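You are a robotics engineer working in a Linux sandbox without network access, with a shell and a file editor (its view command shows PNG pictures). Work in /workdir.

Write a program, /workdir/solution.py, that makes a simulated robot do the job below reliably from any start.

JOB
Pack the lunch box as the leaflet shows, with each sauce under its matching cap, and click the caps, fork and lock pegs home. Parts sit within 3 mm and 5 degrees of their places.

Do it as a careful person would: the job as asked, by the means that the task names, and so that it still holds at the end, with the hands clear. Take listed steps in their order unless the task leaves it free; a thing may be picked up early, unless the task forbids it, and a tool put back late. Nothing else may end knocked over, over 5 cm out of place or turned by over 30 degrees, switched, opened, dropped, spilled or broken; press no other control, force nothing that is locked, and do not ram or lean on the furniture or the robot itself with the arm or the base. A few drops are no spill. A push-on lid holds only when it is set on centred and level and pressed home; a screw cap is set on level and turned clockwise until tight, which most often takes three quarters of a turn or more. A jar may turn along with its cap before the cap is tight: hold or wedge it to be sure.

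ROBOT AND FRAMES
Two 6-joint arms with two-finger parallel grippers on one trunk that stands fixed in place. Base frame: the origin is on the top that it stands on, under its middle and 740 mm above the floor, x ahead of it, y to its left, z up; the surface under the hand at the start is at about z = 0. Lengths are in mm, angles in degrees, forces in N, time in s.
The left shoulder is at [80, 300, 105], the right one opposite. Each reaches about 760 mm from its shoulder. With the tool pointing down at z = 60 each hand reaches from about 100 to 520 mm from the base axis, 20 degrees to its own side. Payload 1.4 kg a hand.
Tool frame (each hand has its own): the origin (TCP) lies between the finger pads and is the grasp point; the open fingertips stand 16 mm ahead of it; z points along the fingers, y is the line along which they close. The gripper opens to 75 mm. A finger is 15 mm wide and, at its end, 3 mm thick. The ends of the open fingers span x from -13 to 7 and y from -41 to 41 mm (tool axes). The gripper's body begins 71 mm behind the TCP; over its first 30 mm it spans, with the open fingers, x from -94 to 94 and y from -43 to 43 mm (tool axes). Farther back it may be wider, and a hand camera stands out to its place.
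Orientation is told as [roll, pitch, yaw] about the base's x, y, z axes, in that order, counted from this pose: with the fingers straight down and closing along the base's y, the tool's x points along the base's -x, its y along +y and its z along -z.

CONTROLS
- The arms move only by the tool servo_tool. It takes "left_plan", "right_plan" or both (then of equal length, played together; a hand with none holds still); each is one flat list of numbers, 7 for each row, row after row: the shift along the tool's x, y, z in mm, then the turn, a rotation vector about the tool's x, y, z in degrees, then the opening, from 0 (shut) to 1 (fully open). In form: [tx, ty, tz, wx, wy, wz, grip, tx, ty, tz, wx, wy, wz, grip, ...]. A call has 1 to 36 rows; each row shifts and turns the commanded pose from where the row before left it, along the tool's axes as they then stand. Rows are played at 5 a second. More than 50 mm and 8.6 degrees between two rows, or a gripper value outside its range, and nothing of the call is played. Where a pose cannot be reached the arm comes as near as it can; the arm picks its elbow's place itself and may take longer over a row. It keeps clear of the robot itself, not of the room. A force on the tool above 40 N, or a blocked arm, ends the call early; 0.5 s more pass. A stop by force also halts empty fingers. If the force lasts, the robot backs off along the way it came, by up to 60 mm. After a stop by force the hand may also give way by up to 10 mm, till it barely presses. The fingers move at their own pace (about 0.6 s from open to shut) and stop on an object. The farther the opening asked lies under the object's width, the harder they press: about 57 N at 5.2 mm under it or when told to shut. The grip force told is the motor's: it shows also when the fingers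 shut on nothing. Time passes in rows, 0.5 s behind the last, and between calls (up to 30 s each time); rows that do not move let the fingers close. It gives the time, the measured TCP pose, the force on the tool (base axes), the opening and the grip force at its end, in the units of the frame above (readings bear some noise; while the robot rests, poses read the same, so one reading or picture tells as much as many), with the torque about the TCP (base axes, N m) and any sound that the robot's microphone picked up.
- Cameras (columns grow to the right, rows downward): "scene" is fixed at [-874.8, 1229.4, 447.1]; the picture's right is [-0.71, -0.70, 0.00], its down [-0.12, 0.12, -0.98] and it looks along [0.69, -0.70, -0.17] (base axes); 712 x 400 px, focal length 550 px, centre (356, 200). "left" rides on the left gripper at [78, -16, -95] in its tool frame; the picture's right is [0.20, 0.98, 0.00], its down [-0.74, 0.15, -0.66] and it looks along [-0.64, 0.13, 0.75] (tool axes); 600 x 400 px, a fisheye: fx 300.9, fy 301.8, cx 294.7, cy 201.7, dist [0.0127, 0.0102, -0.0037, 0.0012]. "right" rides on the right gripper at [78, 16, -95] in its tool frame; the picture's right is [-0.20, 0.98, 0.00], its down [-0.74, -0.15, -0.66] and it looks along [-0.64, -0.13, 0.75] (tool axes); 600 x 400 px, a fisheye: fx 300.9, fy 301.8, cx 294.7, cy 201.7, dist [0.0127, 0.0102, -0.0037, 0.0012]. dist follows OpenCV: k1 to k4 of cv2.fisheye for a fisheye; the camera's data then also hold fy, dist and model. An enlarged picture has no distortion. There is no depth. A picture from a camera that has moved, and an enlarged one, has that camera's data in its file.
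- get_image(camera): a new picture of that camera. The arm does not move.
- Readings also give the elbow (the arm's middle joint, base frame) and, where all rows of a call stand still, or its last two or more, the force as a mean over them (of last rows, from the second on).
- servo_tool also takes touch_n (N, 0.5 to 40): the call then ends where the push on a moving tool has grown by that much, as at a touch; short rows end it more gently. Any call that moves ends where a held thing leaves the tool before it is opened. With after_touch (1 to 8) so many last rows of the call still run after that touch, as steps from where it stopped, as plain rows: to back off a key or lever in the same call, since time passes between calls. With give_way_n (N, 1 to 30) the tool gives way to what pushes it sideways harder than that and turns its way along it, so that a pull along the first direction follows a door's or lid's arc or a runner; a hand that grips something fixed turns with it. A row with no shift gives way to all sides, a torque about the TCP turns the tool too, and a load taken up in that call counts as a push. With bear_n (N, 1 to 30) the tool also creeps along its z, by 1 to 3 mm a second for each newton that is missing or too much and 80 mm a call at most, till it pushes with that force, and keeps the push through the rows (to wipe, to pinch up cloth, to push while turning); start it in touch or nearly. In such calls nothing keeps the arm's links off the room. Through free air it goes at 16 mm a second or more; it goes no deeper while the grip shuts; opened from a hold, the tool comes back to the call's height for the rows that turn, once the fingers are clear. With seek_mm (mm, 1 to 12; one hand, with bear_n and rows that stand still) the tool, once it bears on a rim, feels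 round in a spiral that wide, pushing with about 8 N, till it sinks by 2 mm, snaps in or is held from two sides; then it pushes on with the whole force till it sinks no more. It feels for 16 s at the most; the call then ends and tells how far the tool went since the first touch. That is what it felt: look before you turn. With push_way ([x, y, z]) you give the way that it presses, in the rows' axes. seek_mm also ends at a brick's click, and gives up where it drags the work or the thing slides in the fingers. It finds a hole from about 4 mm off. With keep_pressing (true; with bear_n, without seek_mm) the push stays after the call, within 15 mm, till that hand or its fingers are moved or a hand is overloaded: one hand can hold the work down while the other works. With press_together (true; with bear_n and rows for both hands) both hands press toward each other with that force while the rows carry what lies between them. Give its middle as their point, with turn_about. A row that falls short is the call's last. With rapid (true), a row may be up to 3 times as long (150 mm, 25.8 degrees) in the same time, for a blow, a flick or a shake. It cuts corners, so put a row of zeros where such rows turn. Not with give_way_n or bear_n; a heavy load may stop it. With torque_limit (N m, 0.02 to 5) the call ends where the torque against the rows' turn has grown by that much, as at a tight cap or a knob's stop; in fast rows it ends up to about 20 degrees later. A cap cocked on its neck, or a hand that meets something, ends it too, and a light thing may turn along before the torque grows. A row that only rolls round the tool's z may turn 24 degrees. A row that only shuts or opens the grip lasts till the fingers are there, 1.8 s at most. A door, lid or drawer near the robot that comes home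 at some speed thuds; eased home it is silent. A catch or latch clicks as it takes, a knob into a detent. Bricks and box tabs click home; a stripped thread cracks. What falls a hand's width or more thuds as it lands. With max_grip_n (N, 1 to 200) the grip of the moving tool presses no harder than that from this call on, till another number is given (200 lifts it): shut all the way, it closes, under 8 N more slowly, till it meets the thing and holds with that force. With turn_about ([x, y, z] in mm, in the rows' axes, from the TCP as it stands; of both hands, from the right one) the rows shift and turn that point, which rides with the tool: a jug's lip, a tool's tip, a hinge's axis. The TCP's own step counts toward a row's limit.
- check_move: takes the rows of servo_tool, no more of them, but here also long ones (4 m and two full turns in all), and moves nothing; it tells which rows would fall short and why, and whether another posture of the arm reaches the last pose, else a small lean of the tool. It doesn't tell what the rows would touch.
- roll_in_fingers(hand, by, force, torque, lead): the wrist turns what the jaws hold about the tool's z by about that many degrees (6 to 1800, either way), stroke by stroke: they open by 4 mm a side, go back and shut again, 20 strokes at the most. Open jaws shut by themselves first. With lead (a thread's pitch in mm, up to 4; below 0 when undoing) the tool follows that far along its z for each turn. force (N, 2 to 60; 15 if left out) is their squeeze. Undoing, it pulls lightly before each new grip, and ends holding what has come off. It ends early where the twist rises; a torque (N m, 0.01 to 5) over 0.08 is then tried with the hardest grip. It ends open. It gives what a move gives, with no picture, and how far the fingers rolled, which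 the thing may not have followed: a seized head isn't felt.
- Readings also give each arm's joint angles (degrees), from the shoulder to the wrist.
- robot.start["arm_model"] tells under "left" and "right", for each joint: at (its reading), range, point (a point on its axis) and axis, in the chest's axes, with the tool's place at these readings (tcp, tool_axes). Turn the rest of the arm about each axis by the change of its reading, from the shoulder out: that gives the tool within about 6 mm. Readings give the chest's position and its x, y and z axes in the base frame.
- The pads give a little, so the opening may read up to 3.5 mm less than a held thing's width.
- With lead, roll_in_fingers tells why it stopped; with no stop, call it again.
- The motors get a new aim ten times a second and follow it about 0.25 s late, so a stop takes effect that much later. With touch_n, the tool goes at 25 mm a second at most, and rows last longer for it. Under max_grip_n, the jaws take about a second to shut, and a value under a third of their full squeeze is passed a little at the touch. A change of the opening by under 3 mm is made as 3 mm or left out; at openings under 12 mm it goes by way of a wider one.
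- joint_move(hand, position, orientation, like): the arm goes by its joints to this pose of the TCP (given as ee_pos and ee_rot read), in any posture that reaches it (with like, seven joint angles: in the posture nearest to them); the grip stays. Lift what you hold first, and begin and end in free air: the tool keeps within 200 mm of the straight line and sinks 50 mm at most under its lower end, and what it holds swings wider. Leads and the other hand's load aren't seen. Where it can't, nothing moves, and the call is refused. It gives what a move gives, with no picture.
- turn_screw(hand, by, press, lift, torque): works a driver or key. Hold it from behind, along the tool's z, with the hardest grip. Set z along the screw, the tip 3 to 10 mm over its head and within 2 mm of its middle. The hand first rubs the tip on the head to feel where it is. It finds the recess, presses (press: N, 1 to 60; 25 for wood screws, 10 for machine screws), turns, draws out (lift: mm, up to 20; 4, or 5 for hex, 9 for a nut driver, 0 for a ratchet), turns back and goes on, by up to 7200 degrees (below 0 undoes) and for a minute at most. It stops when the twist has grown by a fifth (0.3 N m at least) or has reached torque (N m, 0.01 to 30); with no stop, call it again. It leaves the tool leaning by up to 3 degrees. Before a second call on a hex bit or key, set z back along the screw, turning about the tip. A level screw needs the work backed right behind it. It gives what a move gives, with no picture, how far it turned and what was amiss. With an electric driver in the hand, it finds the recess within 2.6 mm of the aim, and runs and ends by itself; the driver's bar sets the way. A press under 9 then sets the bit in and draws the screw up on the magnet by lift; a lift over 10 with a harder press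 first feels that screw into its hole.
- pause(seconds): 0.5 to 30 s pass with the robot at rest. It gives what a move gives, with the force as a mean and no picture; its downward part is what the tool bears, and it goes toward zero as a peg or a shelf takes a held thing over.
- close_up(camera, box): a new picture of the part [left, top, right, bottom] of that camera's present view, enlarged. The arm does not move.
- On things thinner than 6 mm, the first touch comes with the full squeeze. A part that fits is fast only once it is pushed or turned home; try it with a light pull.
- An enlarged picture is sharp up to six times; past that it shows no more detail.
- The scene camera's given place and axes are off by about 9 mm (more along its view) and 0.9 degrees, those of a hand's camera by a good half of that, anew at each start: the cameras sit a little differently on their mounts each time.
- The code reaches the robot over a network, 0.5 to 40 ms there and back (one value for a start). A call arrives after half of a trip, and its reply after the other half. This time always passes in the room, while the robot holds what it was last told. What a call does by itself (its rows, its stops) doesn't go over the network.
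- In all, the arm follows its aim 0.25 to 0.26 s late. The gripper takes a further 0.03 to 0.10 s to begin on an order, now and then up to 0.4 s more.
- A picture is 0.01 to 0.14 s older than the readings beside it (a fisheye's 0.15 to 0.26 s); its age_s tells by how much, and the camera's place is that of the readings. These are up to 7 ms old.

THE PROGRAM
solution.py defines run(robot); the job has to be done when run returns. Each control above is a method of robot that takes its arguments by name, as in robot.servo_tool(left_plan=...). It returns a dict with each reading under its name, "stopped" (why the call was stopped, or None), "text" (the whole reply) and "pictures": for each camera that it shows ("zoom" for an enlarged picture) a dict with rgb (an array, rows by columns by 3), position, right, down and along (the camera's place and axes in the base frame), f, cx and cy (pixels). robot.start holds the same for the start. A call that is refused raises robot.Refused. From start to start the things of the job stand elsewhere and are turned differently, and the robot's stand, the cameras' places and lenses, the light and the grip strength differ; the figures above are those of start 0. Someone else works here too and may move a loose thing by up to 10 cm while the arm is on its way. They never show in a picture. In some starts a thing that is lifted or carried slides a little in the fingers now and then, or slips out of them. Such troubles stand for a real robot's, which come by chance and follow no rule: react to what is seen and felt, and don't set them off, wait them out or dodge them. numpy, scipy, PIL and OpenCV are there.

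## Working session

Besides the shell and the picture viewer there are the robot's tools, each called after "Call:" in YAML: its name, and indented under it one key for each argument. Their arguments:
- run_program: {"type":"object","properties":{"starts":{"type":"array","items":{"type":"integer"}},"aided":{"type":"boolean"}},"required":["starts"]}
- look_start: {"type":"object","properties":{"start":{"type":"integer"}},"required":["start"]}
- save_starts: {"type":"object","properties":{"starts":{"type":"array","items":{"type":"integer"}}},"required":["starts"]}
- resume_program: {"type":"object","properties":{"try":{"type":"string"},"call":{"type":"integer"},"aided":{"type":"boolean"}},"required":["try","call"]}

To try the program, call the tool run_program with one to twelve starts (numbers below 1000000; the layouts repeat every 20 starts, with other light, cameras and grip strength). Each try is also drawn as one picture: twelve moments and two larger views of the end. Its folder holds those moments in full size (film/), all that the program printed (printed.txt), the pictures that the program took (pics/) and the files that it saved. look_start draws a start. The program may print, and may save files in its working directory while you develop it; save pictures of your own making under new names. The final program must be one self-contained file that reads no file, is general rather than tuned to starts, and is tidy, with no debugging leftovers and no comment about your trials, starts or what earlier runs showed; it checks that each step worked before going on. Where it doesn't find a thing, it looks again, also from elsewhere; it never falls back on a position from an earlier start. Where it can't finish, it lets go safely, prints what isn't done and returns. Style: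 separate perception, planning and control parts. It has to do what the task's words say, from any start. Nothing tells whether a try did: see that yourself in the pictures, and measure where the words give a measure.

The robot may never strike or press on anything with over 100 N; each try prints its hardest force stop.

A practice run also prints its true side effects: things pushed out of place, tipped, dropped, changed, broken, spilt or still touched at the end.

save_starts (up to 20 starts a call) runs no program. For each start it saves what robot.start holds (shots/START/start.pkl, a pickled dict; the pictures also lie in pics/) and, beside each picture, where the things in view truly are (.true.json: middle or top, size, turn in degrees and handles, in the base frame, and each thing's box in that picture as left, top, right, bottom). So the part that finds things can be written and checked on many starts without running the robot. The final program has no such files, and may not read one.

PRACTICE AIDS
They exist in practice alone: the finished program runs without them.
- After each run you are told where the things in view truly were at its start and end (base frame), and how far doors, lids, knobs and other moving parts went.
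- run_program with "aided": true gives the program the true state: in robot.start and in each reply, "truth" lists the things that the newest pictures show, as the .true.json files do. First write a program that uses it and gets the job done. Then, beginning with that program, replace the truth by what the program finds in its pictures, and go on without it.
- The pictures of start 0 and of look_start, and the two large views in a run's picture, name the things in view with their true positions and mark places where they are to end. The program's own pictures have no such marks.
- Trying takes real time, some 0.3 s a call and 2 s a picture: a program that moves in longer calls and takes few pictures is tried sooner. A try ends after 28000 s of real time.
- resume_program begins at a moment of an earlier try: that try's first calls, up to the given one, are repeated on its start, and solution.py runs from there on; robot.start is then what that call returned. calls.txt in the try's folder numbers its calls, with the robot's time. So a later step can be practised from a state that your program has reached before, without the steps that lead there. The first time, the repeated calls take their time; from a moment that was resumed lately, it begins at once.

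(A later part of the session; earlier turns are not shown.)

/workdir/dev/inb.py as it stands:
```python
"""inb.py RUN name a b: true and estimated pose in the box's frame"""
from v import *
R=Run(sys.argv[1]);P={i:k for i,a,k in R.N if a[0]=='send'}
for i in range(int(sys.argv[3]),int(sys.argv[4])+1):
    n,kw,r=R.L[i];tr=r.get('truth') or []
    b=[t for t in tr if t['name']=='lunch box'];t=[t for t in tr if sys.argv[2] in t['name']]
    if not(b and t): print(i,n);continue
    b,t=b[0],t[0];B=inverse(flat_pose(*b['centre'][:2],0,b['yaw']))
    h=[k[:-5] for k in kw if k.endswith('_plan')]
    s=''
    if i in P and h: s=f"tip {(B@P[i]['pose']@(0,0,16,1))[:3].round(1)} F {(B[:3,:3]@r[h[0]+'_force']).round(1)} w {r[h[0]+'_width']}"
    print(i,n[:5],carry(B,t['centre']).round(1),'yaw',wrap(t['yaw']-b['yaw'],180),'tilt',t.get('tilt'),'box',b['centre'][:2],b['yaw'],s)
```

```bash
cd /workdir; cat src/f_control.py; python3 dev/inb.py 054_start60 wrap 124 196 | cut -c1-150
```

```text
# ======================================================================================
# Control
# ======================================================================================

FRICTION = np.array([0.21, 0.5, 0.42, 0.22, 0.19, 0.17])  # how far each joint trails its aim, degrees
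STIFFNESS = np.array([1.4, 1.4, 1.4, 0.175, 0.175, 0.175])  # N m for each degree beyond that
MOST_ROWS = 36


class Arm:
    """Moves one soft arm to true poses, aiming ahead of its joints' friction and sag."""

    def __init__(self, robot, world, name):
        self.robot, self.world, self.name, self.hand = robot, world, name, world.hands[name]
        self.aim, self.sag = self.hand.joints.angles.copy(), np.zeros(6)
        self.opening, self.squeeze, self.reply, self.clicks = FULL_OPENING, 200.0, robot.start, 0
        self.view_yaws = []

    @property
    def pose(self):
        return self.hand.tool.pose

    @property
    def load(self):
        return [thing for thing in self.world.others() if thing.parent is self.hand.tool]

    def send(self, aims, rest):
        """Plays one row for each set of joint aims, then rows at rest."""
        if len(aims):
            aims = [*np.linspace(self.aim, aims[0], int(np.abs(aims[0] - self.aim).sum() / 7) + 2)[1:], *aims[1:]]
        frames = [chain(self.hand.side, angles)[0] for angles in [self.aim, *aims]]
        rows = [six_of(inverse(a) @ b) for a, b in zip(frames, frames[1:])] + [np.zeros(6)] * rest
        rows = np.c_[np.array(rows), np.full(len(rows), self.opening / FULL_OPENING)]
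        for first in range(0, len(rows), MOST_ROWS):
            plan = {f"{self.name}_plan": rows[first:first + MOST_ROWS].ravel().tolist()}
            try:
                self.reply = self.robot.servo_tool(**plan, max_grip_n=float(self.squeeze))
            except self.robot.Refused as refusal:
                self.aim = self.hand.joints.angles + self.sag
                raise Trouble(f"a move was refused: {refusal}") from None
            for hand in self.world.hands.values():
                hand.read(self.reply)
            self.clicks += any(sound in str(self.reply.get("heard")) for sound in ("click", "snap"))
            if self.reply["stopped"]:
                self.aim = self.hand.joints.angles.copy()
                raise Trouble(self.reply["stopped"])
            if "out of reach" in self.reply["text"]:
                self.aim = self.hand.joints.angles + self.sag
                raise Trouble(f"the {self.name} arm fell short")
        self.aim = aims[-1] if len(aims) else self.aim

    def follow(self, tools, pace, rest=2, free=True):
        """Takes the tool along these poses at pace mm a row. In free air it learns the arm's sag."""
        now = self.hand.joints.angles
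        path = np.r_[now[None], self.hand.angles_for(np.asarray(tools))]
        if np.isnan(path).any():
            raise Trouble(f"the {self.name} arm cannot reach")
        path = path.clip(JOINT_RANGE[:, 0] + 1, JOINT_RANGE[:, 1] - 1)
        places = np.array([chain(self.hand.side, angles)[0][:3, 3] for angles in path])
        turns = np.abs(np.diff(path, axis=0))
        lengths = np.maximum(np.linalg.norm(np.diff(places, axis=0), axis=1) / pace, turns.sum(1) / min(pace / 2, 6))
        lengths = np.r_[0, np.cumsum(lengths + 1e-6)]
        count = int(1.1 * lengths[-1]) + 1 + 2 * (lengths[-1] > 2)
        speeds = np.minimum(np.minimum(np.arange(count) + 1, count - np.arange(count)), 2.5)
        at = np.cumsum(speeds) / speeds.sum() * lengths[-1]
        path = np.array([np.interp(at, lengths, joint) for joint in path.T]).T
        path = np.where(np.abs(path - now).max(0) < 0.07, now, path)
        drag, aims = np.clip((self.aim - now - self.sag) / FRICTION, -1, 1), []
        for before, angles in zip(np.r_[now[None], path], path):
            drag = np.clip(drag + (angles - before) / 0.1, -1, 1)
            aims.append(angles + self.sag + FRICTION * drag)
        self.send(aims, rest)
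        short = np.linalg.norm(places[-1] - chain(self.hand.side, self.hand.joints.angles)[0][:3, 3])
        if free and short > 6 and np.linalg.norm(self.reply[f"{self.name}_force"]) > 12:
            raise Trouble(f"the {self.name} hand met something")
        if free:
            self.sag = np.clip(self.sag + 0.7 * np.clip(path[-1] - self.hand.joints.angles, -1.5, 1.5), -5, 5)

    def glide(self, goal, pace=15.0, rest=2, free=True):
        self.follow(straight(self.pose, goal, 8), pace, rest, free)

    def check_reach(self, goal):
        angles = self.hand.angles_for(goal)
        if not ((angles > JOINT_RANGE[:, 0] - 1) & (angles < JOINT_RANGE[:, 1] + 1)).all():
            raise Trouble(f"the {self.name} arm cannot reach")

    def sink(self, goal, free_above=np.inf):
        """Lowers the tool in short moves to goal, or until something stops it. Above free_above it is in free air."""
        self.check_reach(goal)
        height = self.pose[2, 3] - goal[2, 3]
        for rise in np.linspace(height, 0, int(abs(height) / 9) + 2)[1:]:
            self.glide(lifted(goal, rise), 5, 1, free=rise > free_above)
            if self.pose[2, 3] - goal[2, 3] - rise > 4:
                break

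    def settle(self, goal, within=0.6, tries=5, point=PAD):
        """Corrects the tool's pose until a point that it carries is within so many mm of where goal has it."""
        self.check_reach(goal)
        for _ in range(tries):
            miss = six_of(inverse(goal @ point) @ self.pose @ point)
            if np.linalg.norm(miss[:3] * (1, 1, 0.5)) < within and np.abs(miss[3:]).max() < 0.7 * within:
                break
            self.glide(goal, 6.0, 1)

    def holds(self):
        return self.reply[f"{self.name}_finger_force"] > 1.2 and self.hand.opening > 2

    def grip(self, opening, squeeze=None, rest=2):
        self.opening, self.squeeze = min(opening, FULL_OPENING), squeeze or self.squeeze
        self.send([], rest)

    def press(self, force, point=PAD, rows=6):
        """Leans on what the tool touches with this force (base axes), through a point that it carries."""
        now = self.hand.joints.angles
        tool, joints = chain(self.hand.side, now)
        at = (tool @ point)[:3, 3]
        torques = np.array([frame[:3, :3] @ axis @ np.cross(at - frame[:3, 3], force) for frame, axis in joints]) / 1000
        aim = now + self.sag + torques / STIFFNESS + FRICTION * np.clip(torques / STIFFNESS / FRICTION, -1, 1)
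        rows = max(rows, int(np.abs(aim - self.aim).sum() / 4) + 1)
        self.send(np.linspace(self.aim, aim, rows + 1)[1:], 3)

    def outline(self):
        """Points of the hand and of what it holds, in the tool's axes."""
        held = [carry(thing.local, thing.shape.corners) for thing in self.load]
        return np.concatenate([hand_points(FULL_OPENING)] + held)

    def safe_height(self):
        return max(headroom(self.world.obstacles()), 80) + (0 if self.load else 6)

    def travel(self, goal):
        """Goes to goal over the top of everything. Empty fingers open."""
        if not self.load:
            self.opening = FULL_OPENING
        self.follow(plan_travel(self.hand, goal, self.safe_height(), self.outline()), 30.0, 3)

    def park(self):
        self.travel(flat_pose(240, 310 * self.hand.side, 155) @ DOWN)

    def back_off(self):
        """Lifts the hand straight up, over everything if it can. Empty fingers then open."""
        rise = max(self.safe_height() - extent(self.outline(), self.pose)[0], 23)
        while rise > 23 and reach_margin(self.hand, lifted(self.pose, rise)) < 1:
            rise -= 5
        self.glide(lifted(self.pose, rise - 8), 10, 0, free=False)
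        if not self.load:
            self.opening = FULL_OPENING
        self.glide(lifted(self.pose, 8), 10, 3)

    def recover(self, trouble):
        print(f"Trying again: {trouble}")
        with suppress(Trouble):
            self.send([], 2)
        for thing in [] if self.holds() else self.load:
            thing.lose()
        with suppress(Trouble):
            if not self.load and self.holds():
                self.grip(self.hand.opening + 8)
            self.back_off()

    def picture(self):
        return View(self.robot.get_image(camera=self.name)["pictures"][self.name], self.hand.gains)

    def view_of(self, target, distance=230.0, unlike=1):
        """A picture of target, from another side than so many of the last ones."""
        tool, yaw = plan_view(self.hand, np.asarray(target, float), distance, self.view_yaws[:unlike])
        self.view_yaws.insert(0, yaw)
        try:
            self.travel(tool)
        except Trouble as trouble:
            self.recover(trouble)
        return self.picture()
124 servo [ 1.5 40.8 89. ] yaw -1.0 tilt 7 box [215.0, 3.0] 165.0 tip [ 2.8 41.4 82.7] F [ 0.8 -0.7 -1.1] w 31.3
125 servo [ 0.3 41.5 83. ] yaw -1.0 tilt 7 box [215.0, 3.0] 165.0 tip [ 2.1 42.3 76.5] F [ 0.4 -0.3  0.3] w 31.3
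126 servo [ 0.5 40.5 73. ] yaw -1.0 tilt 7 box [215.0, 3.0] 165.0 tip [ 2.6 41.7 66.6] F [-0.8 -0.7 -0.5] w 31.5
127 servo [ 0.5 40.5 66. ] yaw 0.0 tilt 7 box [215.0, 3.0] 165.0 tip [ 2.6 41.7 59.4] F [1.1 0.2 0.1] w 31.5
128 servo [ 0.5 40.5 58. ] yaw -1.0 tilt 7 box [215.0, 3.0] 165.0 tip [ 2.2 41.5 51.6] F [ 0.5  0.5 -1.2] w 31.3
129 servo [ 0.3 41.5 49. ] yaw -1.0 tilt 7 box [215.0, 3.0] 165.0 tip [ 1.5 42.3 43. ] F [-0.2  0.1 -0.5] w 31.5
130 servo [ 1.5 40.8 41. ] yaw -1.0 tilt 7 box [215.0, 3.0] 165.0 tip [ 2.4 41.1 34.8] F [ 0.4  0.4 -0.1] w 31.5
131 servo [ 1.5 40.8 41. ] yaw -1.0 tilt 7 box [215.0, 3.0] 165.0 tip [ 2.5 41.1 34.8] F [-0.1  0.5 -0.6] w 31.3
132 get_i [ 1.5 40.8 41. ] yaw -1.0 tilt 7 box [215.0, 3.0] 165.0 
133 servo [ 1.8 39.8 37. ] yaw -1.0 tilt 7 box [215.0, 3.0] 165.0 tip [ 3.6 41.1 31. ] F [-0.7 -0.4 -1.2] w 31.5
134 servo [ 0.5 40.5 40. ] yaw -1.0 tilt 7 box [215.0, 3.0] 165.0 tip [ 2.2 42.2 33.8] F [ 1.5 -0.7 -1.5] w 31.5
135 servo [-0.4 40.3 40. ] yaw -1.0 tilt 7 box [215.0, 3.0] 165.0 tip [ 2.1 41.3 33.4] F [-0.5  0.2  0. ] w 31.5
136 servo [-0.4 40.3 37. ] yaw 0.0 tilt 7 box [215.0, 3.0] 165.0 
137 servo [-0.4 40.3 37. ] yaw 0.0 tilt 7 box [215.0, 3.0] 165.0 tip [ 1.8 41.3 30.5] F [0.3 0.2 0.4] w 31.3
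138 servo [-1.4 40.  84. ] yaw 0.0 tilt 7 box [215.0, 3.0] 165.0 tip [ 0.2 40.6 78.1] F [-0.3  0.  -2.1] w 31.3
139 servo [-2.4 39.7 89. ] yaw 0.0 tilt 7 box [215.0, 3.0] 165.0 tip [ 0.  40.9 83.5] F [-0.7  0.3 -2.1] w 31.3
140 servo [-1.4 40.  95. ] yaw 0.0 tilt 7 box [215.0, 3.0] 165.0 tip [ 0.6 40.8 89. ] F [ 0.2  0.1 -1.3] w 31.3
141 get_i [-1.4 40.  95. ] yaw 0.0 tilt 7 box [215.0, 3.0] 165.0 
142 servo [-0.2 39.3 91. ] yaw 0.0 tilt 7 box [215.0, 3.0] 165.0 tip [ 1.8 40.2 84.7] F [-1.5  0.9  0.1] w 31.3
143 servo [-0.4 40.3 90. ] yaw 0.0 tilt 7 box [215.0, 3.0] 165.0 tip [ 2.2 41.8 83.3] F [-0.3 -0.1 -1.3] w 31.3
144 servo [ 0.5 40.5 82. ] yaw 0.0 tilt 7 box [215.0, 3.0] 165.0 tip [ 2.3 41.6 75.2] F [-1.7  1.2 -0.3] w 31.3
145 servo [ 0.5 40.5 74. ] yaw -1.0 tilt 7 box [215.0, 3.0] 165.0 tip [ 2.2 42.2 67.2] F [ 0.5  0.9 -0.1] w 31.3
146 servo [ 0.5 40.5 67. ] yaw -1.0 tilt 7 box [215.0, 3.0] 165.0 tip [ 2.5 41.7 59.9] F [ 0.8  0.3 -0.2] w 31.3
147 servo [ 0.5 40.5 57. ] yaw -1.0 tilt 7 box [215.0, 3.0] 165.0 tip [ 2.8 41.5 50.4] F [-0.1 -0.1 -0.8] w 31.3
148 servo [ 0.5 40.5 50. ] yaw 0.0 tilt 7 box [215.0, 3.0] 165.0 tip [ 2.8 41.4 43.2] F [0. 0. 0.] w 31.3
149 servo [ 0.5 40.5 42. ] yaw 0.0 tilt 7 box [215.0, 3.0] 165.0 tip [ 2.3 41.9 35.2] F [-0.5 -0.2 -0.6] w 31.3
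150 servo [ 0.5 40.5 42. ] yaw 0.0 tilt 7 box [215.0, 3.0] 165.0 tip [ 2.2 41.8 35.1] F [ 0.6 -0.4 -0.8] w 31.3
151 get_i [ 0.5 40.5 42. ] yaw 0.0 tilt 7 box [215.0, 3.0] 165.0 
152 servo [ 1.8 39.8 37. ] yaw 0.0 tilt 6 box [215.0, 3.0] 165.0 tip [ 3.3 40.5 31.1] F [ 0.4  0.5 -0.9] w 31.3
153 servo [ 0.5 40.5 37. ] yaw 0.0 tilt 7 box [215.0, 3.0] 165.0 tip [ 1.8 41.9 31.4] F [-0.7  0.7 -0.8] w 31.3
154 servo [ 0.5 40.5 37. ] yaw 0.0 tilt 7 box [215.0, 3.0] 165.0 tip [ 1.8 42.  31.3] F [-0.6  0.5 -1.9] w 31.3
155 servo [ 0.5 40.5 39. ] yaw 0.0 tilt 7 box [215.0, 3.0] 165.0 tip [ 1.6 42.  33.4] F [-2.2  1.1  0.5] w 31.5
156 servo [ 0.5 40.5 37. ] yaw 0.0 tilt 7 box [215.0, 3.0] 165.0 tip [ 2.4 41.5 30.5] F [-0.1  0.1  1.3] w 31.5
157 servo [ 0.5 40.5 37. ] yaw 0.0 tilt 7 box [215.0, 3.0] 165.0 
158 servo [ 0.5 40.5 37. ] yaw 0.0 tilt 7 box [215.0, 3.0] 165.0 tip [ 2.7 41.8 30.6] F [-0.7  0.1  0.2] w 31.3
159 servo [ 0.5 40.5 88. ] yaw 0.0 tilt 7 box [215.0, 3.0] 165.0 tip [ 3.  42.1 82.1] F [ 0.2 -0.3 -1.8] w 31.5
160 servo [ 0.5 40.5 96. ] yaw 0.0 tilt 7 box [215.0, 3.0] 165.0 tip [ 3.7 42.  89.9] F [-0.2  0.  -0.9] w 31.5
161 servo [ 0.8 39.6 96. ] yaw 0.0 tilt 7 box [215.0, 3.0] 165.0 tip [ 3.3 41.5 89.8] F [ 1.2 -0.9 -1.1] w 31.5
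162 get_i [ 0.8 39.6 96. ] yaw 0.0 tilt 7 box [215.0, 3.0] 165.0 
163 servo [-0.7 41.2 92. ] yaw 0.0 tilt 7 box [215.0, 3.0] 165.0 tip [ 1.9 42.4 85.3] F [ 0.4 -1.1 -0.1] w 31.5
164 servo [ 0.5 40.5 90. ] yaw 0.0 tilt 7 box [215.0, 3.0] 165.0 tip [ 1.9 42.  83.2] F [ 0.7 -0.2 -0.3] w 31.5
165 servo [ 0.5 40.5 83. ] yaw 0.0 tilt 7 box [215.0, 3.0] 165.0 tip [ 2.6 41.5 76.1] F [ 0.6 -0.3  0. ] w 31.5
166 servo [ 0.5 40.5 74. ] yaw 0.0 tilt 7 box [215.0, 3.0] 165.0 tip [ 1.7 42.  67.4] F [ 0.6  0.8 -0.5] w 31.5
167 servo [ 0.5 40.5 66. ] yaw 0.0 tilt 7 box [215.0, 3.0] 165.0 tip [ 2.  41.5 59.5] F [-0.3  0.3 -0.8] w 31.5
168 servo [ 0.5 40.5 58. ] yaw 0.0 tilt 7 box [215.0, 3.0] 165.0 tip [ 2.4 40.9 51.1] F [-0.4 -0.4 -0.5] w 31.5
169 servo [ 0.5 40.5 49. ] yaw 0.0 tilt 7 box [215.0, 3.0] 165.0 tip [ 1.5 41.7 42.6] F [ 0.4 -0.5 -0.3] w 31.5
170 servo [ 0.5 40.5 42. ] yaw 0.0 tilt 7 box [215.0, 3.0] 165.0 tip [ 2.2 41.1 35.1] F [-0.2 -0.4 -0.4] w 31.5
171 servo [ 0.5 40.5 42. ] yaw 0.0 tilt 7 box [215.0, 3.0] 165.0 tip [ 2.1 41.  35. ] F [ 1.1  0.8 -0.3] w 31.5
172 get_i [ 0.5 40.5 42. ] yaw 0.0 tilt 7 box [215.0, 3.0] 165.0 
173 servo [ 0.5 40.5 39. ] yaw 0.0 tilt 7 box [215.0, 3.0] 165.0 tip [ 2.  41.9 32.3] F [ 0.4 -0.1 -0.1] w 31.5
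174 servo [ 0.5 40.5 37. ] yaw 0.0 tilt 7 box [215.0, 3.0] 165.0 tip [ 2.1 41.8 30.2] F [-0.6  0.6  2.4] w 31.3
175 servo [ 0.5 40.5 37. ] yaw 0.0 tilt 7 box [215.0, 3.0] 165.0 
176 servo [ 0.5 40.5 37. ] yaw 0.0 tilt 7 box [215.0, 3.0] 165.0 tip [ 1.9 41.7 30.6] F [0.6 0.1 0.5] w 31.3
177 servo [ 0.5 40.5 83. ] yaw 0.0 tilt 6 box [215.0, 3.0] 165.0 tip [ 1.7 41.5 77.2] F [-0.2  0.9 -1.8] w 31.5
178 servo [-0.4 40.3 89. ] yaw 0.0 tilt 6 box [215.0, 3.0] 165.0 tip [ 1.8 41.5 83.4] F [-0.4 -0.3 -1.6] w 31.5
179 servo [-0.4 40.3 95. ] yaw 0.0 tilt 6 box [215.0, 3.0] 165.0 tip [ 1.5 41.6 89.1] F [ 1.6  0.  -1. ] w 31.5
180 get_i [-0.4 40.3 95. ] yaw 0.0 tilt 6 box [215.0, 3.0] 165.0 
181 servo [ 0.5 40.5 89. ] yaw 0.0 tilt 6 box [215.0, 3.0] 165.0 tip [ 2.  41.1 82.7] F [-0.9  0.3 -0.3] w 31.5
182 servo [ 0.5 40.5 81. ] yaw 0.0 tilt 7 box [215.0, 3.0] 165.0 tip [ 2.9 41.4 74.5] F [-0.4  0.8 -0.3] w 31.5
183 servo [-0.4 40.3 75. ] yaw 0.0 tilt 7 box [215.0, 3.0] 165.0 tip [ 1.4 41.5 68.7] F [ 0.7  0.2 -0.7] w 31.5
184 servo [-0.2 39.3 66. ] yaw 0.0 tilt 7 box [215.0, 3.0] 165.0 tip [ 1.7 41.  58.8] F [0.6 0.1 0. ] w 31.5
185 servo [-0.2 39.3 57. ] yaw -1.0 tilt 7 box [215.0, 3.0] 165.0 tip [ 2.  40.8 49.8] F [-0.7  0.5 -0.2] w 31.5
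186 servo [-1.4 40.  51. ] yaw -1.0 tilt 7 box [215.0, 3.0] 165.0 tip [ 1.2 41.8 43.8] F [ 0.   0.  -0.3] w 31.5
187 servo [-0.2 39.3 41. ] yaw 0.0 tilt 7 box [215.0, 3.0] 165.0 tip [ 2.1 41.1 34.5] F [-0.6  0.5  0.2] w 31.3
188 servo [-0.2 39.3 41. ] yaw 0.0 tilt 7 box [215.0, 3.0] 165.0 tip [ 2.1 41.1 34.4] F [-0.6  0.  -1.2] w 31.5
189 get_i [-0.2 39.3 41. ] yaw 0.0 tilt 7 box [215.0, 3.0] 165.0 
190 servo [-0.2 39.3 40. ] yaw 0.0 tilt 7 box [215.0, 3.0] 165.0 tip [ 2.  40.9 33.4] F [ 0.2  0.4 -0.5] w 31.5
191 servo [-0.4 40.3 39. ] yaw 0.0 tilt 7 box [215.0, 3.0] 165.0 tip [ 1.7 41.8 32.8] F [ 0.1 -0.2 -0.6] w 31.5
192 servo [-0.4 40.3 39. ] yaw 0.0 tilt 7 box [215.0, 3.0] 165.0 tip [ 1.8 41.8 32.7] F [ 0.2 -0.   0.2] w 31.5
193 servo [-0.4 40.3 37. ] yaw 0.0 tilt 7 box [215.0, 3.0] 165.0 tip [ 1.8 42.2 29.9] F [-1.3 -0.3  2.1] w 31.3
194 servo [-0.4 40.3 37. ] yaw 0.0 tilt 7 box [215.0, 3.0] 165.0 tip [ 1.8 42.2 30. ] F [-1.  -0.7  2. ] w 31.3
195 servo [ 0.  42.4 36. ] yaw 0.0 tilt 0 box [215.0, 3.0] 165.0 tip [ 2.1 42.2 29.9] F [-0.3  0.7  0.2] w 42.5
196 servo [ 0.  42.4 36. ] yaw 0.0 tilt 0 box [215.0, 3.0] 165.0 tip [ 1.7 43.  83. ] F [-0.   0.1 -0.8] w 42.5
```

```bash
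cd /workdir; sed -n '/white cap@443/,/\[10@/p' runs/054_start52/trace.txt | cut -c1-170;  python3 dev/inb.py 054_start52 "white pot cap" 450 540 | cut -c1-150
```

```text
[9@433] white cap@443 right 0.98/116 yaw 75 lean -0 roll 0 w 40.3 F 14.5
  see@446 0.94/100 0.99/450 0.36/34 chg [-0.0 0.1 0.3 0.1 0.2 -0.0] off [0.9 0.8 40.8 -0.5 0.1 -0.1]
  see@452 0.74/76 1.00/411 0.51/34 chg [0.6 0.7 6.4 -7.3 1.8 -0.0] off [-1.8 -0.9 19.3 6.6 -3.9 0.0]
  see@456 0.91/90 0.99/371 0.29/14 chg [1.8 4.1 -7.6 -4.6 2.0 0.1] off [-2.5 -4.0 4.8 4.0 -3.2 -0.0]
  see@461 0.94/87 0.97/390 0.33/10 chg [0.2 0.5 -0.4 0.2 0.2 0.1] off [0.4 -0.2 11.7 -0.3 -0.3 0.0]
  down@464 [-0.7 0.0 3.4 0.1 0.4 0.1] F [-0.3, -0.2, 4.8] 
  set@471 white cap True 0.79/97 [2.8 4.8 7.7] 
  press@481 8 z 70.5 F [0.9, -1.5, 8.2] 
  press@482 14 z 69.3 F [-1.0, -1.0, 15.7] 
  press@483 20 z 68.7 F [0.0, -1.3, 20.4] 
  press@484 24 z 67.2 F [0.5, 0.0, 25.5] 
  press@485 28 z 63.6 F [1.2, 0.0, 27.6] 
  set@492 white cap True 0.60/66 [2.3 9.3 20.4] 
[9@492] TROUBLE@497 the white cap is not where it was
[9@500] white cap@509 right 0.85/83 yaw 117 lean 36 roll 8 w 40.7 F 9.0
  see@512 0.89/99 0.99/455 0.43/43 chg [-0.3 0.4 2.9 6.9 0.2 0.2] off [0.3 0.2 45.2 -6.7 -1.7 0.1]
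  see@518 0.74/82 0.99/325 0.25/7 chg [-0.1 0.0 -0.1 0.6 0.3 -0.1] off [0.2 0.2 12.5 0.1 -0.1 -0.2]
  down@522 [-0.0 0.3 3.4 0.3 0.3 -0.1] F [-0.3, 0.0, 5.3] 
  set@527 white cap True 1.00/120 [1.9 0.9 0.2] 
  press@536 8 z 67.3 F [-0.8, -0.4, 8.9] 
  press@537 14 z 65.5 F [-0.2, -0.7, 14.7] snap
  set@540 white cap True 0.96/116 [1.3 0.1 0.6] CLICK
[10@540] shaker@553 left 0.88/130 yaw 15 lean 18 roll -0 w 20.2 F 12.2
450 servo [ 24. -37.  59.] yaw 28.0 tilt 1 box [205.0, -59.0] 151.0 tip [ 20.3 -34.2  53.7] F [-0.1  0.3  1.1] w 40.3
451 servo [ 23.5 -36.2  59. ] yaw 28.0 tilt 1 box [205.0, -59.0] 151.0 tip [ 20.4 -34.2  53.6] F [ 0.  -0.1  0.7] w 40.3
452 get_i [ 23.5 -36.2  59. ] yaw 28.0 tilt 1 box [205.0, -59.0] 151.0 
453 servo [ 23.9 -34.8  51. ] yaw 28.0 tilt 8 box [205.0, -59.0] 151.0 tip [ 20.9 -32.7  46.7] F [-0.5 -1.6 -0.3] w 40.3
454 servo [ 21.6 -34.9  52. ] yaw 28.0 tilt 8 box [205.0, -59.0] 151.0 tip [ 19.1 -32.5  46.4] F [-0.1  1.2 -0.1] w 40.3
455 servo [ 21.6 -34.9  52. ] yaw 28.0 tilt 8 box [205.0, -59.0] 151.0 tip [ 19.1 -32.5  46.4] F [ 0.3  0.4 -0.4] w 40.3
456 get_i [ 21.6 -34.9  52. ] yaw 28.0 tilt 8 box [205.0, -59.0] 151.0 
457 servo [ 16.8 -36.4  61. ] yaw 28.0 tilt 13 box [205.0, -59.0] 151.0 tip [ 14.5 -34.2  56.1] F [ 0.6 -0.9 -0.7] w 40.3
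458 servo [ 16.7 -34.2  59. ] yaw 29.0 tilt 13 box [205.0, -59.0] 151.0 tip [ 14.6 -31.2  54. ] F [-0.8  0.4  0. ] w 40.3
459 servo [ 16.7 -34.2  58. ] yaw 28.0 tilt 13 box [205.0, -59.0] 151.0 tip [ 14.7 -32.1  53.2] F [-0.4  2.2 -0.5] w 40.3
460 servo [ 16.7 -34.2  58. ] yaw 28.0 tilt 13 box [205.0, -59.0] 151.0 tip [ 14.7 -32.2  53.2] F [-0.7  0.8 -0.5] w 40.3
461 get_i [ 16.7 -34.2  58. ] yaw 28.0 tilt 13 box [205.0, -59.0] 151.0 
462 servo [ 17.2 -35.1  56. ] yaw 28.0 tilt 13 box [205.0, -59.0] 151.0 tip [ 14.5 -32.6  51.9] F [ 0.5 -1.5  0.8] w 40.3
463 servo [ 17.2 -35.1  52. ] yaw 29.0 tilt 13 box [205.0, -59.0] 151.0 tip [ 14.9 -32.3  46.7] F [ 0.1 -0.8  2.3] w 40.3
464 servo [ 17.2 -35.1  50. ] yaw 30.0 tilt 20 box [205.0, -59.0] 151.0 tip [ 14.9 -33.1  44.9] F [0.2 0.3 4.8] w 40.3
465 servo [ 17.2 -35.1  50. ] yaw 30.0 tilt 20 box [205.0, -59.0] 151.0 tip [ 14.9 -32.9  45.1] F [-0.2  0.3  2.3] w 40.3
466 servo [ 17.6 -36.   50. ] yaw 30.0 tilt 22 box [205.0, -59.0] 151.0 tip [ 14.9 -32.8  45.1] F [ 0.3 -0.2 -0.3] w 47.2
467 servo [ 17.6 -36.   50. ] yaw 30.0 tilt 22 box [205.0, -59.0] 151.0 tip [ 14.4 -32.1  79. ] F [-0.3 -0.4 -1.6] w 47.2
468 servo [ 17.6 -36.   50. ] yaw 30.0 tilt 22 box [205.0, -59.0] 151.0 tip [ 14.7 -32.1  86.9] F [ 0.4 -0.6  0.3] w 74.9
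469 get_i [ 17.6 -36.   50. ] yaw 30.0 tilt 22 box [205.0, -59.0] 151.0 
470 servo [ 17.6 -36.   50. ] yaw 30.0 tilt 22 box [205.0, -59.0] 151.0 tip [ 22.3 -39.4 109.5] F [-0.   1.3  0. ] w 74.9
471 get_i [ 17.6 -36.   50. ] yaw 30.0 tilt 22 box [205.0, -59.0] 151.0 
472 servo [ 17.6 -36.   50. ] yaw 30.0 tilt 22 box [205.0, -59.0] 151.0 tip [ 10.5 -30.9  98.9] F [-0.2 -1.7 -0.3] w 74.9
473 get_i [ 17.6 -36.   50. ] yaw 30.0 tilt 22 box [205.0, -59.0] 151.0 
474 servo [ 17.6 -36.   50. ] yaw 30.0 tilt 22 box [205.0, -59.0] 151.0 tip [ 13.5 -31.5  79.6] F [-0.1 -1.3  0.7] w 42.1
475 get_i [ 17.6 -36.   50. ] yaw 30.0 tilt 22 box [205.0, -59.0] 151.0 
476 servo [ 17.6 -36.   50. ] yaw 30.0 tilt 22 box [205.0, -59.0] 151.0 tip [ 12.5 -31.5  75.2] F [0.  1.8 0.4] w 27.0
477 servo [ 17.6 -36.   50. ] yaw 30.0 tilt 22 box [205.0, -59.0] 151.0 tip [ 12.1 -31.5  74.9] F [ 0.1 -0.3 -0.2] w 11.9
478 servo [ 17.6 -36.   50. ] yaw 30.0 tilt 22 box [205.0, -59.0] 151.0 tip [ 13.6 -31.1  73.6] F [-0.2  1.4  0.1] w 0.0
479 servo [ 17.6 -36.   50. ] yaw 30.0 tilt 22 box [205.0, -59.0] 151.0 tip [ 14.7 -32.7  61.8] F [-0.4  1.  -0.2] w 0.0
480 servo [ 18.  -34.6  50. ] yaw 31.0 tilt 22 box [205.0, -59.0] 151.0 tip [ 15.8 -32.7  56.5] F [0.1 0.2 3.1] w 0.0
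481 servo [ 18.  -34.6  50. ] yaw 31.0 tilt 21 box [205.0, -59.0] 151.0 tip [ 15.1 -31.3  54.6] F [-1.5  0.9  8.2] w 0.0
482 servo [ 17.5 -33.7  49. ] yaw 31.0 tilt 22 box [205.0, -59.0] 151.0 tip [ 14.7 -30.9  53.5] F [ 0.4  1.4 15.7] w 0.0
483 servo [ 17.5 -33.7  49. ] yaw 31.0 tilt 22 box [205.0, -59.0] 151.0 tip [ 14.3 -30.4  52.8] F [-0.6  1.1 20.4] w 0.4
484 servo [ 16.7 -34.2  49. ] yaw 31.0 tilt 23 box [205.0, -59.0] 151.0 tip [ 13.5 -29.6  51.4] F [-0.4 -0.2 25.5] w 0.4
485 servo [ 15.3 -33.8  49. ] yaw 32.0 tilt 25 box [205.0, -59.0] 151.0 tip [ 12.4 -27.9  47.7] F [-1.  -0.6 27.6] w 0.4
486 servo [ 16.2 -33.3  52. ] yaw 38.0 tilt 38 box [205.0, -59.0] 151.0 tip [ 13.  -27.9  81.9] F [-0.1 -0.  -0.2] w 0.0
487 servo [ 16.2 -33.3  52. ] yaw 38.0 tilt 38 box [205.0, -59.0] 151.0 tip [ 13.1 -27.2  90.3] F [ 0.   0.9 -0.5] w 74.9
488 get_i [ 16.2 -33.3  52. ] yaw 38.0 tilt 38 box [205.0, -59.0] 151.0 
489 servo [ 16.2 -33.3  52. ] yaw 38.0 tilt 38 box [205.0, -59.0] 151.0 tip [ 27.6 -34.3 107.6] F [-0.2  1.2 -1.4] w 74.9
490 get_i [ 16.2 -33.3  52. ] yaw 38.0 tilt 38 box [205.0, -59.0] 151.0 
491 servo [ 16.2 -33.3  52. ] yaw 38.0 tilt 38 box [205.0, -59.0] 151.0 tip [ 18.2 -38.5 108.4] F [ 0.1 -1.3  0.3] w 74.9
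492 get_i [ 16.2 -33.3  52. ] yaw 38.0 tilt 38 box [205.0, -59.0] 151.0 
493 servo [ 16.2 -33.3  52. ] yaw 38.0 tilt 38 box [205.0, -59.0] 151.0 
494 servo [ 16.2 -33.3  52. ] yaw 38.0 tilt 38 box [205.0, -59.0] 151.0 tip [ 18.5 -35.   96.2] F [-0.7 -0.8  0. ] w 74.9
495 get_i [ 16.2 -33.3  52. ] yaw 38.0 tilt 38 box [205.0, -59.0] 151.0 
496 servo [ 16.2 -33.3  52. ] yaw 38.0 tilt 38 box [205.0, -59.0] 151.0 tip [ 16.9 -35.5  70.4] F [0.  0.1 1.4] w 54.0
497 get_i [ 16.2 -33.3  52. ] yaw 38.0 tilt 38 box [205.0, -59.0] 151.0 
498 servo [ 16.2 -33.3  52. ] yaw 38.0 tilt 38 box [205.0, -59.0] 151.0 tip [ 16.8 -35.3  70.2] F [ 0.1 -0.2  0.4] w 54.0
499 servo [ 16.2 -33.3  52. ] yaw 38.0 tilt 38 box [205.0, -59.0] 151.0 tip [ 16.6 -35.9  85.7] F [ 1.1  0.5 -0.9] w 54.0
500 servo [ 16.2 -33.3  52. ] yaw 38.0 tilt 38 box [205.0, -59.0] 151.0 tip [ 16.2 -36.1  93.2] F [ 0.3 -0.2 -1. ] w 74.9
501 servo [ 16.2 -33.3  52. ] yaw 38.0 tilt 38 box [205.0, -59.0] 151.0 tip [ 14.4 -38.6  91.9] F [ 1.  -0.4  0.2] w 74.9
502 get_i [ 16.2 -33.3  52. ] yaw 38.0 tilt 38 box [205.0, -59.0] 151.0 
503 servo [ 16.2 -33.3  52. ] yaw 38.0 tilt 38 box [205.0, -59.0] 151.0 tip [ 16.2 -35.6  70.3] F [0.  0.8 1. ] w 54.0
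504 get_i [ 16.2 -33.3  52. ] yaw 38.0 tilt 38 box [205.0, -59.0] 151.0 
505 servo [ 16.2 -33.3  52. ] yaw 38.0 tilt 38 box [205.0, -59.0] 151.0 tip [ 16.8 -35.4  68.2] F [ 0.5 -1.5  1.1] w 54.0
506 servo [ 16.2 -33.3  52. ] yaw 38.0 tilt 38 box [205.0, -59.0] 151.0 tip [ 16.8 -34.7  67.6] F [-0.  -0.9  1.1] w 54.0
507 servo [ 16.2 -33.3  52. ] yaw 38.0 tilt 38 box [205.0, -59.0] 151.0 tip [ 17.3 -32.9  52.5] F [-0.7  0.6 -0.2] w 54.0
508 servo [ 16.2 -33.3  52. ] yaw 38.0 tilt 38 box [205.0, -59.0] 151.0 tip [ 17.2 -33.2  47.9] F [0.2 0.7 1.4] w 54.0
509 servo [ 15.8 -34.7  52. ] yaw 37.0 tilt 38 box [205.0, -59.0] 151.0 tip [ 17.4 -32.7  46.5] F [-0.1  0.4 -0.2] w 40.7
510 servo [ 15.8 -34.7  75. ] yaw 37.0 tilt 38 box [205.0, -59.0] 151.0 tip [ 17.5 -33.   70.2] F [ 0.7  1.4 -0.1] w 40.7
511 servo [ 20.4 -36.7  90. ] yaw 59.0 tilt 9 box [205.0, -59.0] 151.0 tip [ 19.2 -34.2  83.2] F [-0.1 -0.4 -0.1] w 40.7
512 get_i [ 20.4 -36.7  90. ] yaw 59.0 tilt 9 box [205.0, -59.0] 151.0 
513 servo [ 22.1 -35.8  80. ] yaw 58.0 tilt 3 box [205.0, -59.0] 151.0 tip [ 20.8 -33.5  73.5] F [ 0.3 -0.7  0.7] w 40.7
514 servo [ 21.7 -37.1  74. ] yaw 58.0 tilt 2 box [205.0, -59.0] 151.0 tip [ 20.5 -34.8  66.8] F [-0.1  0.3  1. ] w 40.7
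515 servo [ 22.1 -35.8  64. ] yaw 59.0 tilt 3 box [205.0, -59.0] 151.0 tip [ 20.4 -34.2  57.5] F [-0.3 -0.1 -0.4] w 40.7
516 servo [ 21.2 -36.2  58. ] yaw 58.0 tilt 2 box [205.0, -59.0] 151.0 tip [ 19.8 -34.   50.8] F [ 0.1 -0.3  0.3] w 40.7
517 servo [ 21.2 -36.2  58. ] yaw 58.0 tilt 2 box [205.0, -59.0] 151.0 tip [ 19.9 -34.   50.7] F [0.3 0.5 0. ] w 40.7
518 get_i [ 21.2 -36.2  58. ] yaw 58.0 tilt 2 box [205.0, -59.0] 151.0 
519 servo [ 22.1 -35.8  56. ] yaw 58.0 tilt 2 box [205.0, -59.0] 151.0 tip [ 20.7 -34.5  49.2] F [-0.1  0.3  0.1] w 40.7
520 servo [ 22.1 -35.8  55. ] yaw 59.0 tilt 2 box [205.0, -59.0] 151.0 tip [ 20.7 -34.2  48.5] F [ 0.3  0.4 -0.1] w 40.7
521 servo [ 21.2 -36.2  52. ] yaw 59.0 tilt 6 box [205.0, -59.0] 151.0 tip [ 19.9 -34.4  45.7] F [0.4 0.  1.9] w 40.3
522 servo [ 21.2 -36.2  50. ] yaw 60.0 tilt 13 box [205.0, -59.0] 151.0 tip [ 20.1 -34.5  41.8] F [0.3 0.1 5.3] w 40.0
523 servo [ 21.2 -36.2  50. ] yaw 60.0 tilt 13 box [205.0, -59.0] 151.0 tip [ 20.3 -34.4  42. ] F [0.9 1.1 3.9] w 40.0
524 servo [ 23.5 -36.2  47. ] yaw 58.0 tilt 0 box [205.0, -59.0] 151.0 tip [ 20.3 -34.4  41.9] F [ 0.1 -0.2  0.7] w 47.2
525 servo [ 23.5 -36.2  47. ] yaw 58.0 tilt 0 box [205.0, -59.0] 151.0 tip [ 20.6 -34.   81.5] F [ 0.6  0.2 -0.4] w 47.2
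526 servo [ 23.5 -36.2  47. ] yaw 58.0 tilt 0 box [205.0, -59.0] 151.0 tip [ 20.3 -33.   89.9] F [-0.9  0.6 -0.6] w 74.9
527 get_i [ 23.5 -36.2  47. ] yaw 58.0 tilt 0 box [205.0, -59.0] 151.0 
528 servo [ 23.5 -36.2  47. ] yaw 58.0 tilt 0 box [205.0, -59.0] 151.0 tip [ 21.9 -34.5  95.9] F [-0.2  2.  -0.7] w 74.9
529 get_i [ 23.5 -36.2  47. ] yaw 58.0 tilt 0 box [205.0, -59.0] 151.0 
530 servo [ 23.5 -36.2  47. ] yaw 58.0 tilt 0 box [205.0, -59.0] 151.0 tip [ 22.8 -34.4  75.1] F [-0.2  1.2  0.2] w 42.1
531 get_i [ 23.5 -36.2  47. ] yaw 58.0 tilt 0 box [205.0, -59.0] 151.0 
532 servo [ 23.5 -36.2  47. ] yaw 58.0 tilt 0 box [205.0, -59.0] 151.0 tip [ 20.1 -32.9  69.8] F [-0.  -0.9  0.8] w 11.9
533 servo [ 23.5 -36.2  47. ] yaw 58.0 tilt 0 box [205.0, -59.0] 151.0 tip [ 21.5 -33.7  72.4] F [-0.4 -0.5 -0.2] w 0.0
534 servo [ 23.5 -36.2  47. ] yaw 58.0 tilt 0 box [205.0, -59.0] 151.0 tip [ 21.5 -34.5  58.5] F [ 0.2 -0.6  0.7] w 0.0
535 servo [ 23.5 -36.2  47. ] yaw 58.0 tilt 0 box [205.0, -59.0] 151.0 tip [ 21.6 -34.3  52.3] F [ 0.1 -0.2  0.8] w 0.0
536 servo [ 23.5 -36.2  47. ] yaw 58.0 tilt 0 box [205.0, -59.0] 151.0 tip [ 22.3 -33.7  51.3] F [0.5 0.7 8.9] w 0.0
537 servo [ 23.5 -36.2  46. ] yaw 58.0 tilt 0 box [205.0, -59.0] 151.0 tip [ 22.5 -33.8  49.5] F [-0.2  0.7 14.7] w 0.0
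538 servo [ 23.5 -36.2  46. ] yaw 58.0 tilt 0 box [205.0, -59.0] 151.0 tip [ 22.  -34.4  78.1] F [-0.7  2.  -0.8] w 0.0
539 servo [ 23.5 -36.2  46. ] yaw 58.0 tilt 0 box [205.0, -59.0] 151.0 tip [ 22.8 -35.2  85.8] F [ 0.3  0.4 -1.2] w 74.5
540 get_i [ 23.5 -36.2  46. ] yaw 58.0 tilt 0 box [205.0, -59.0] 151.0 
```

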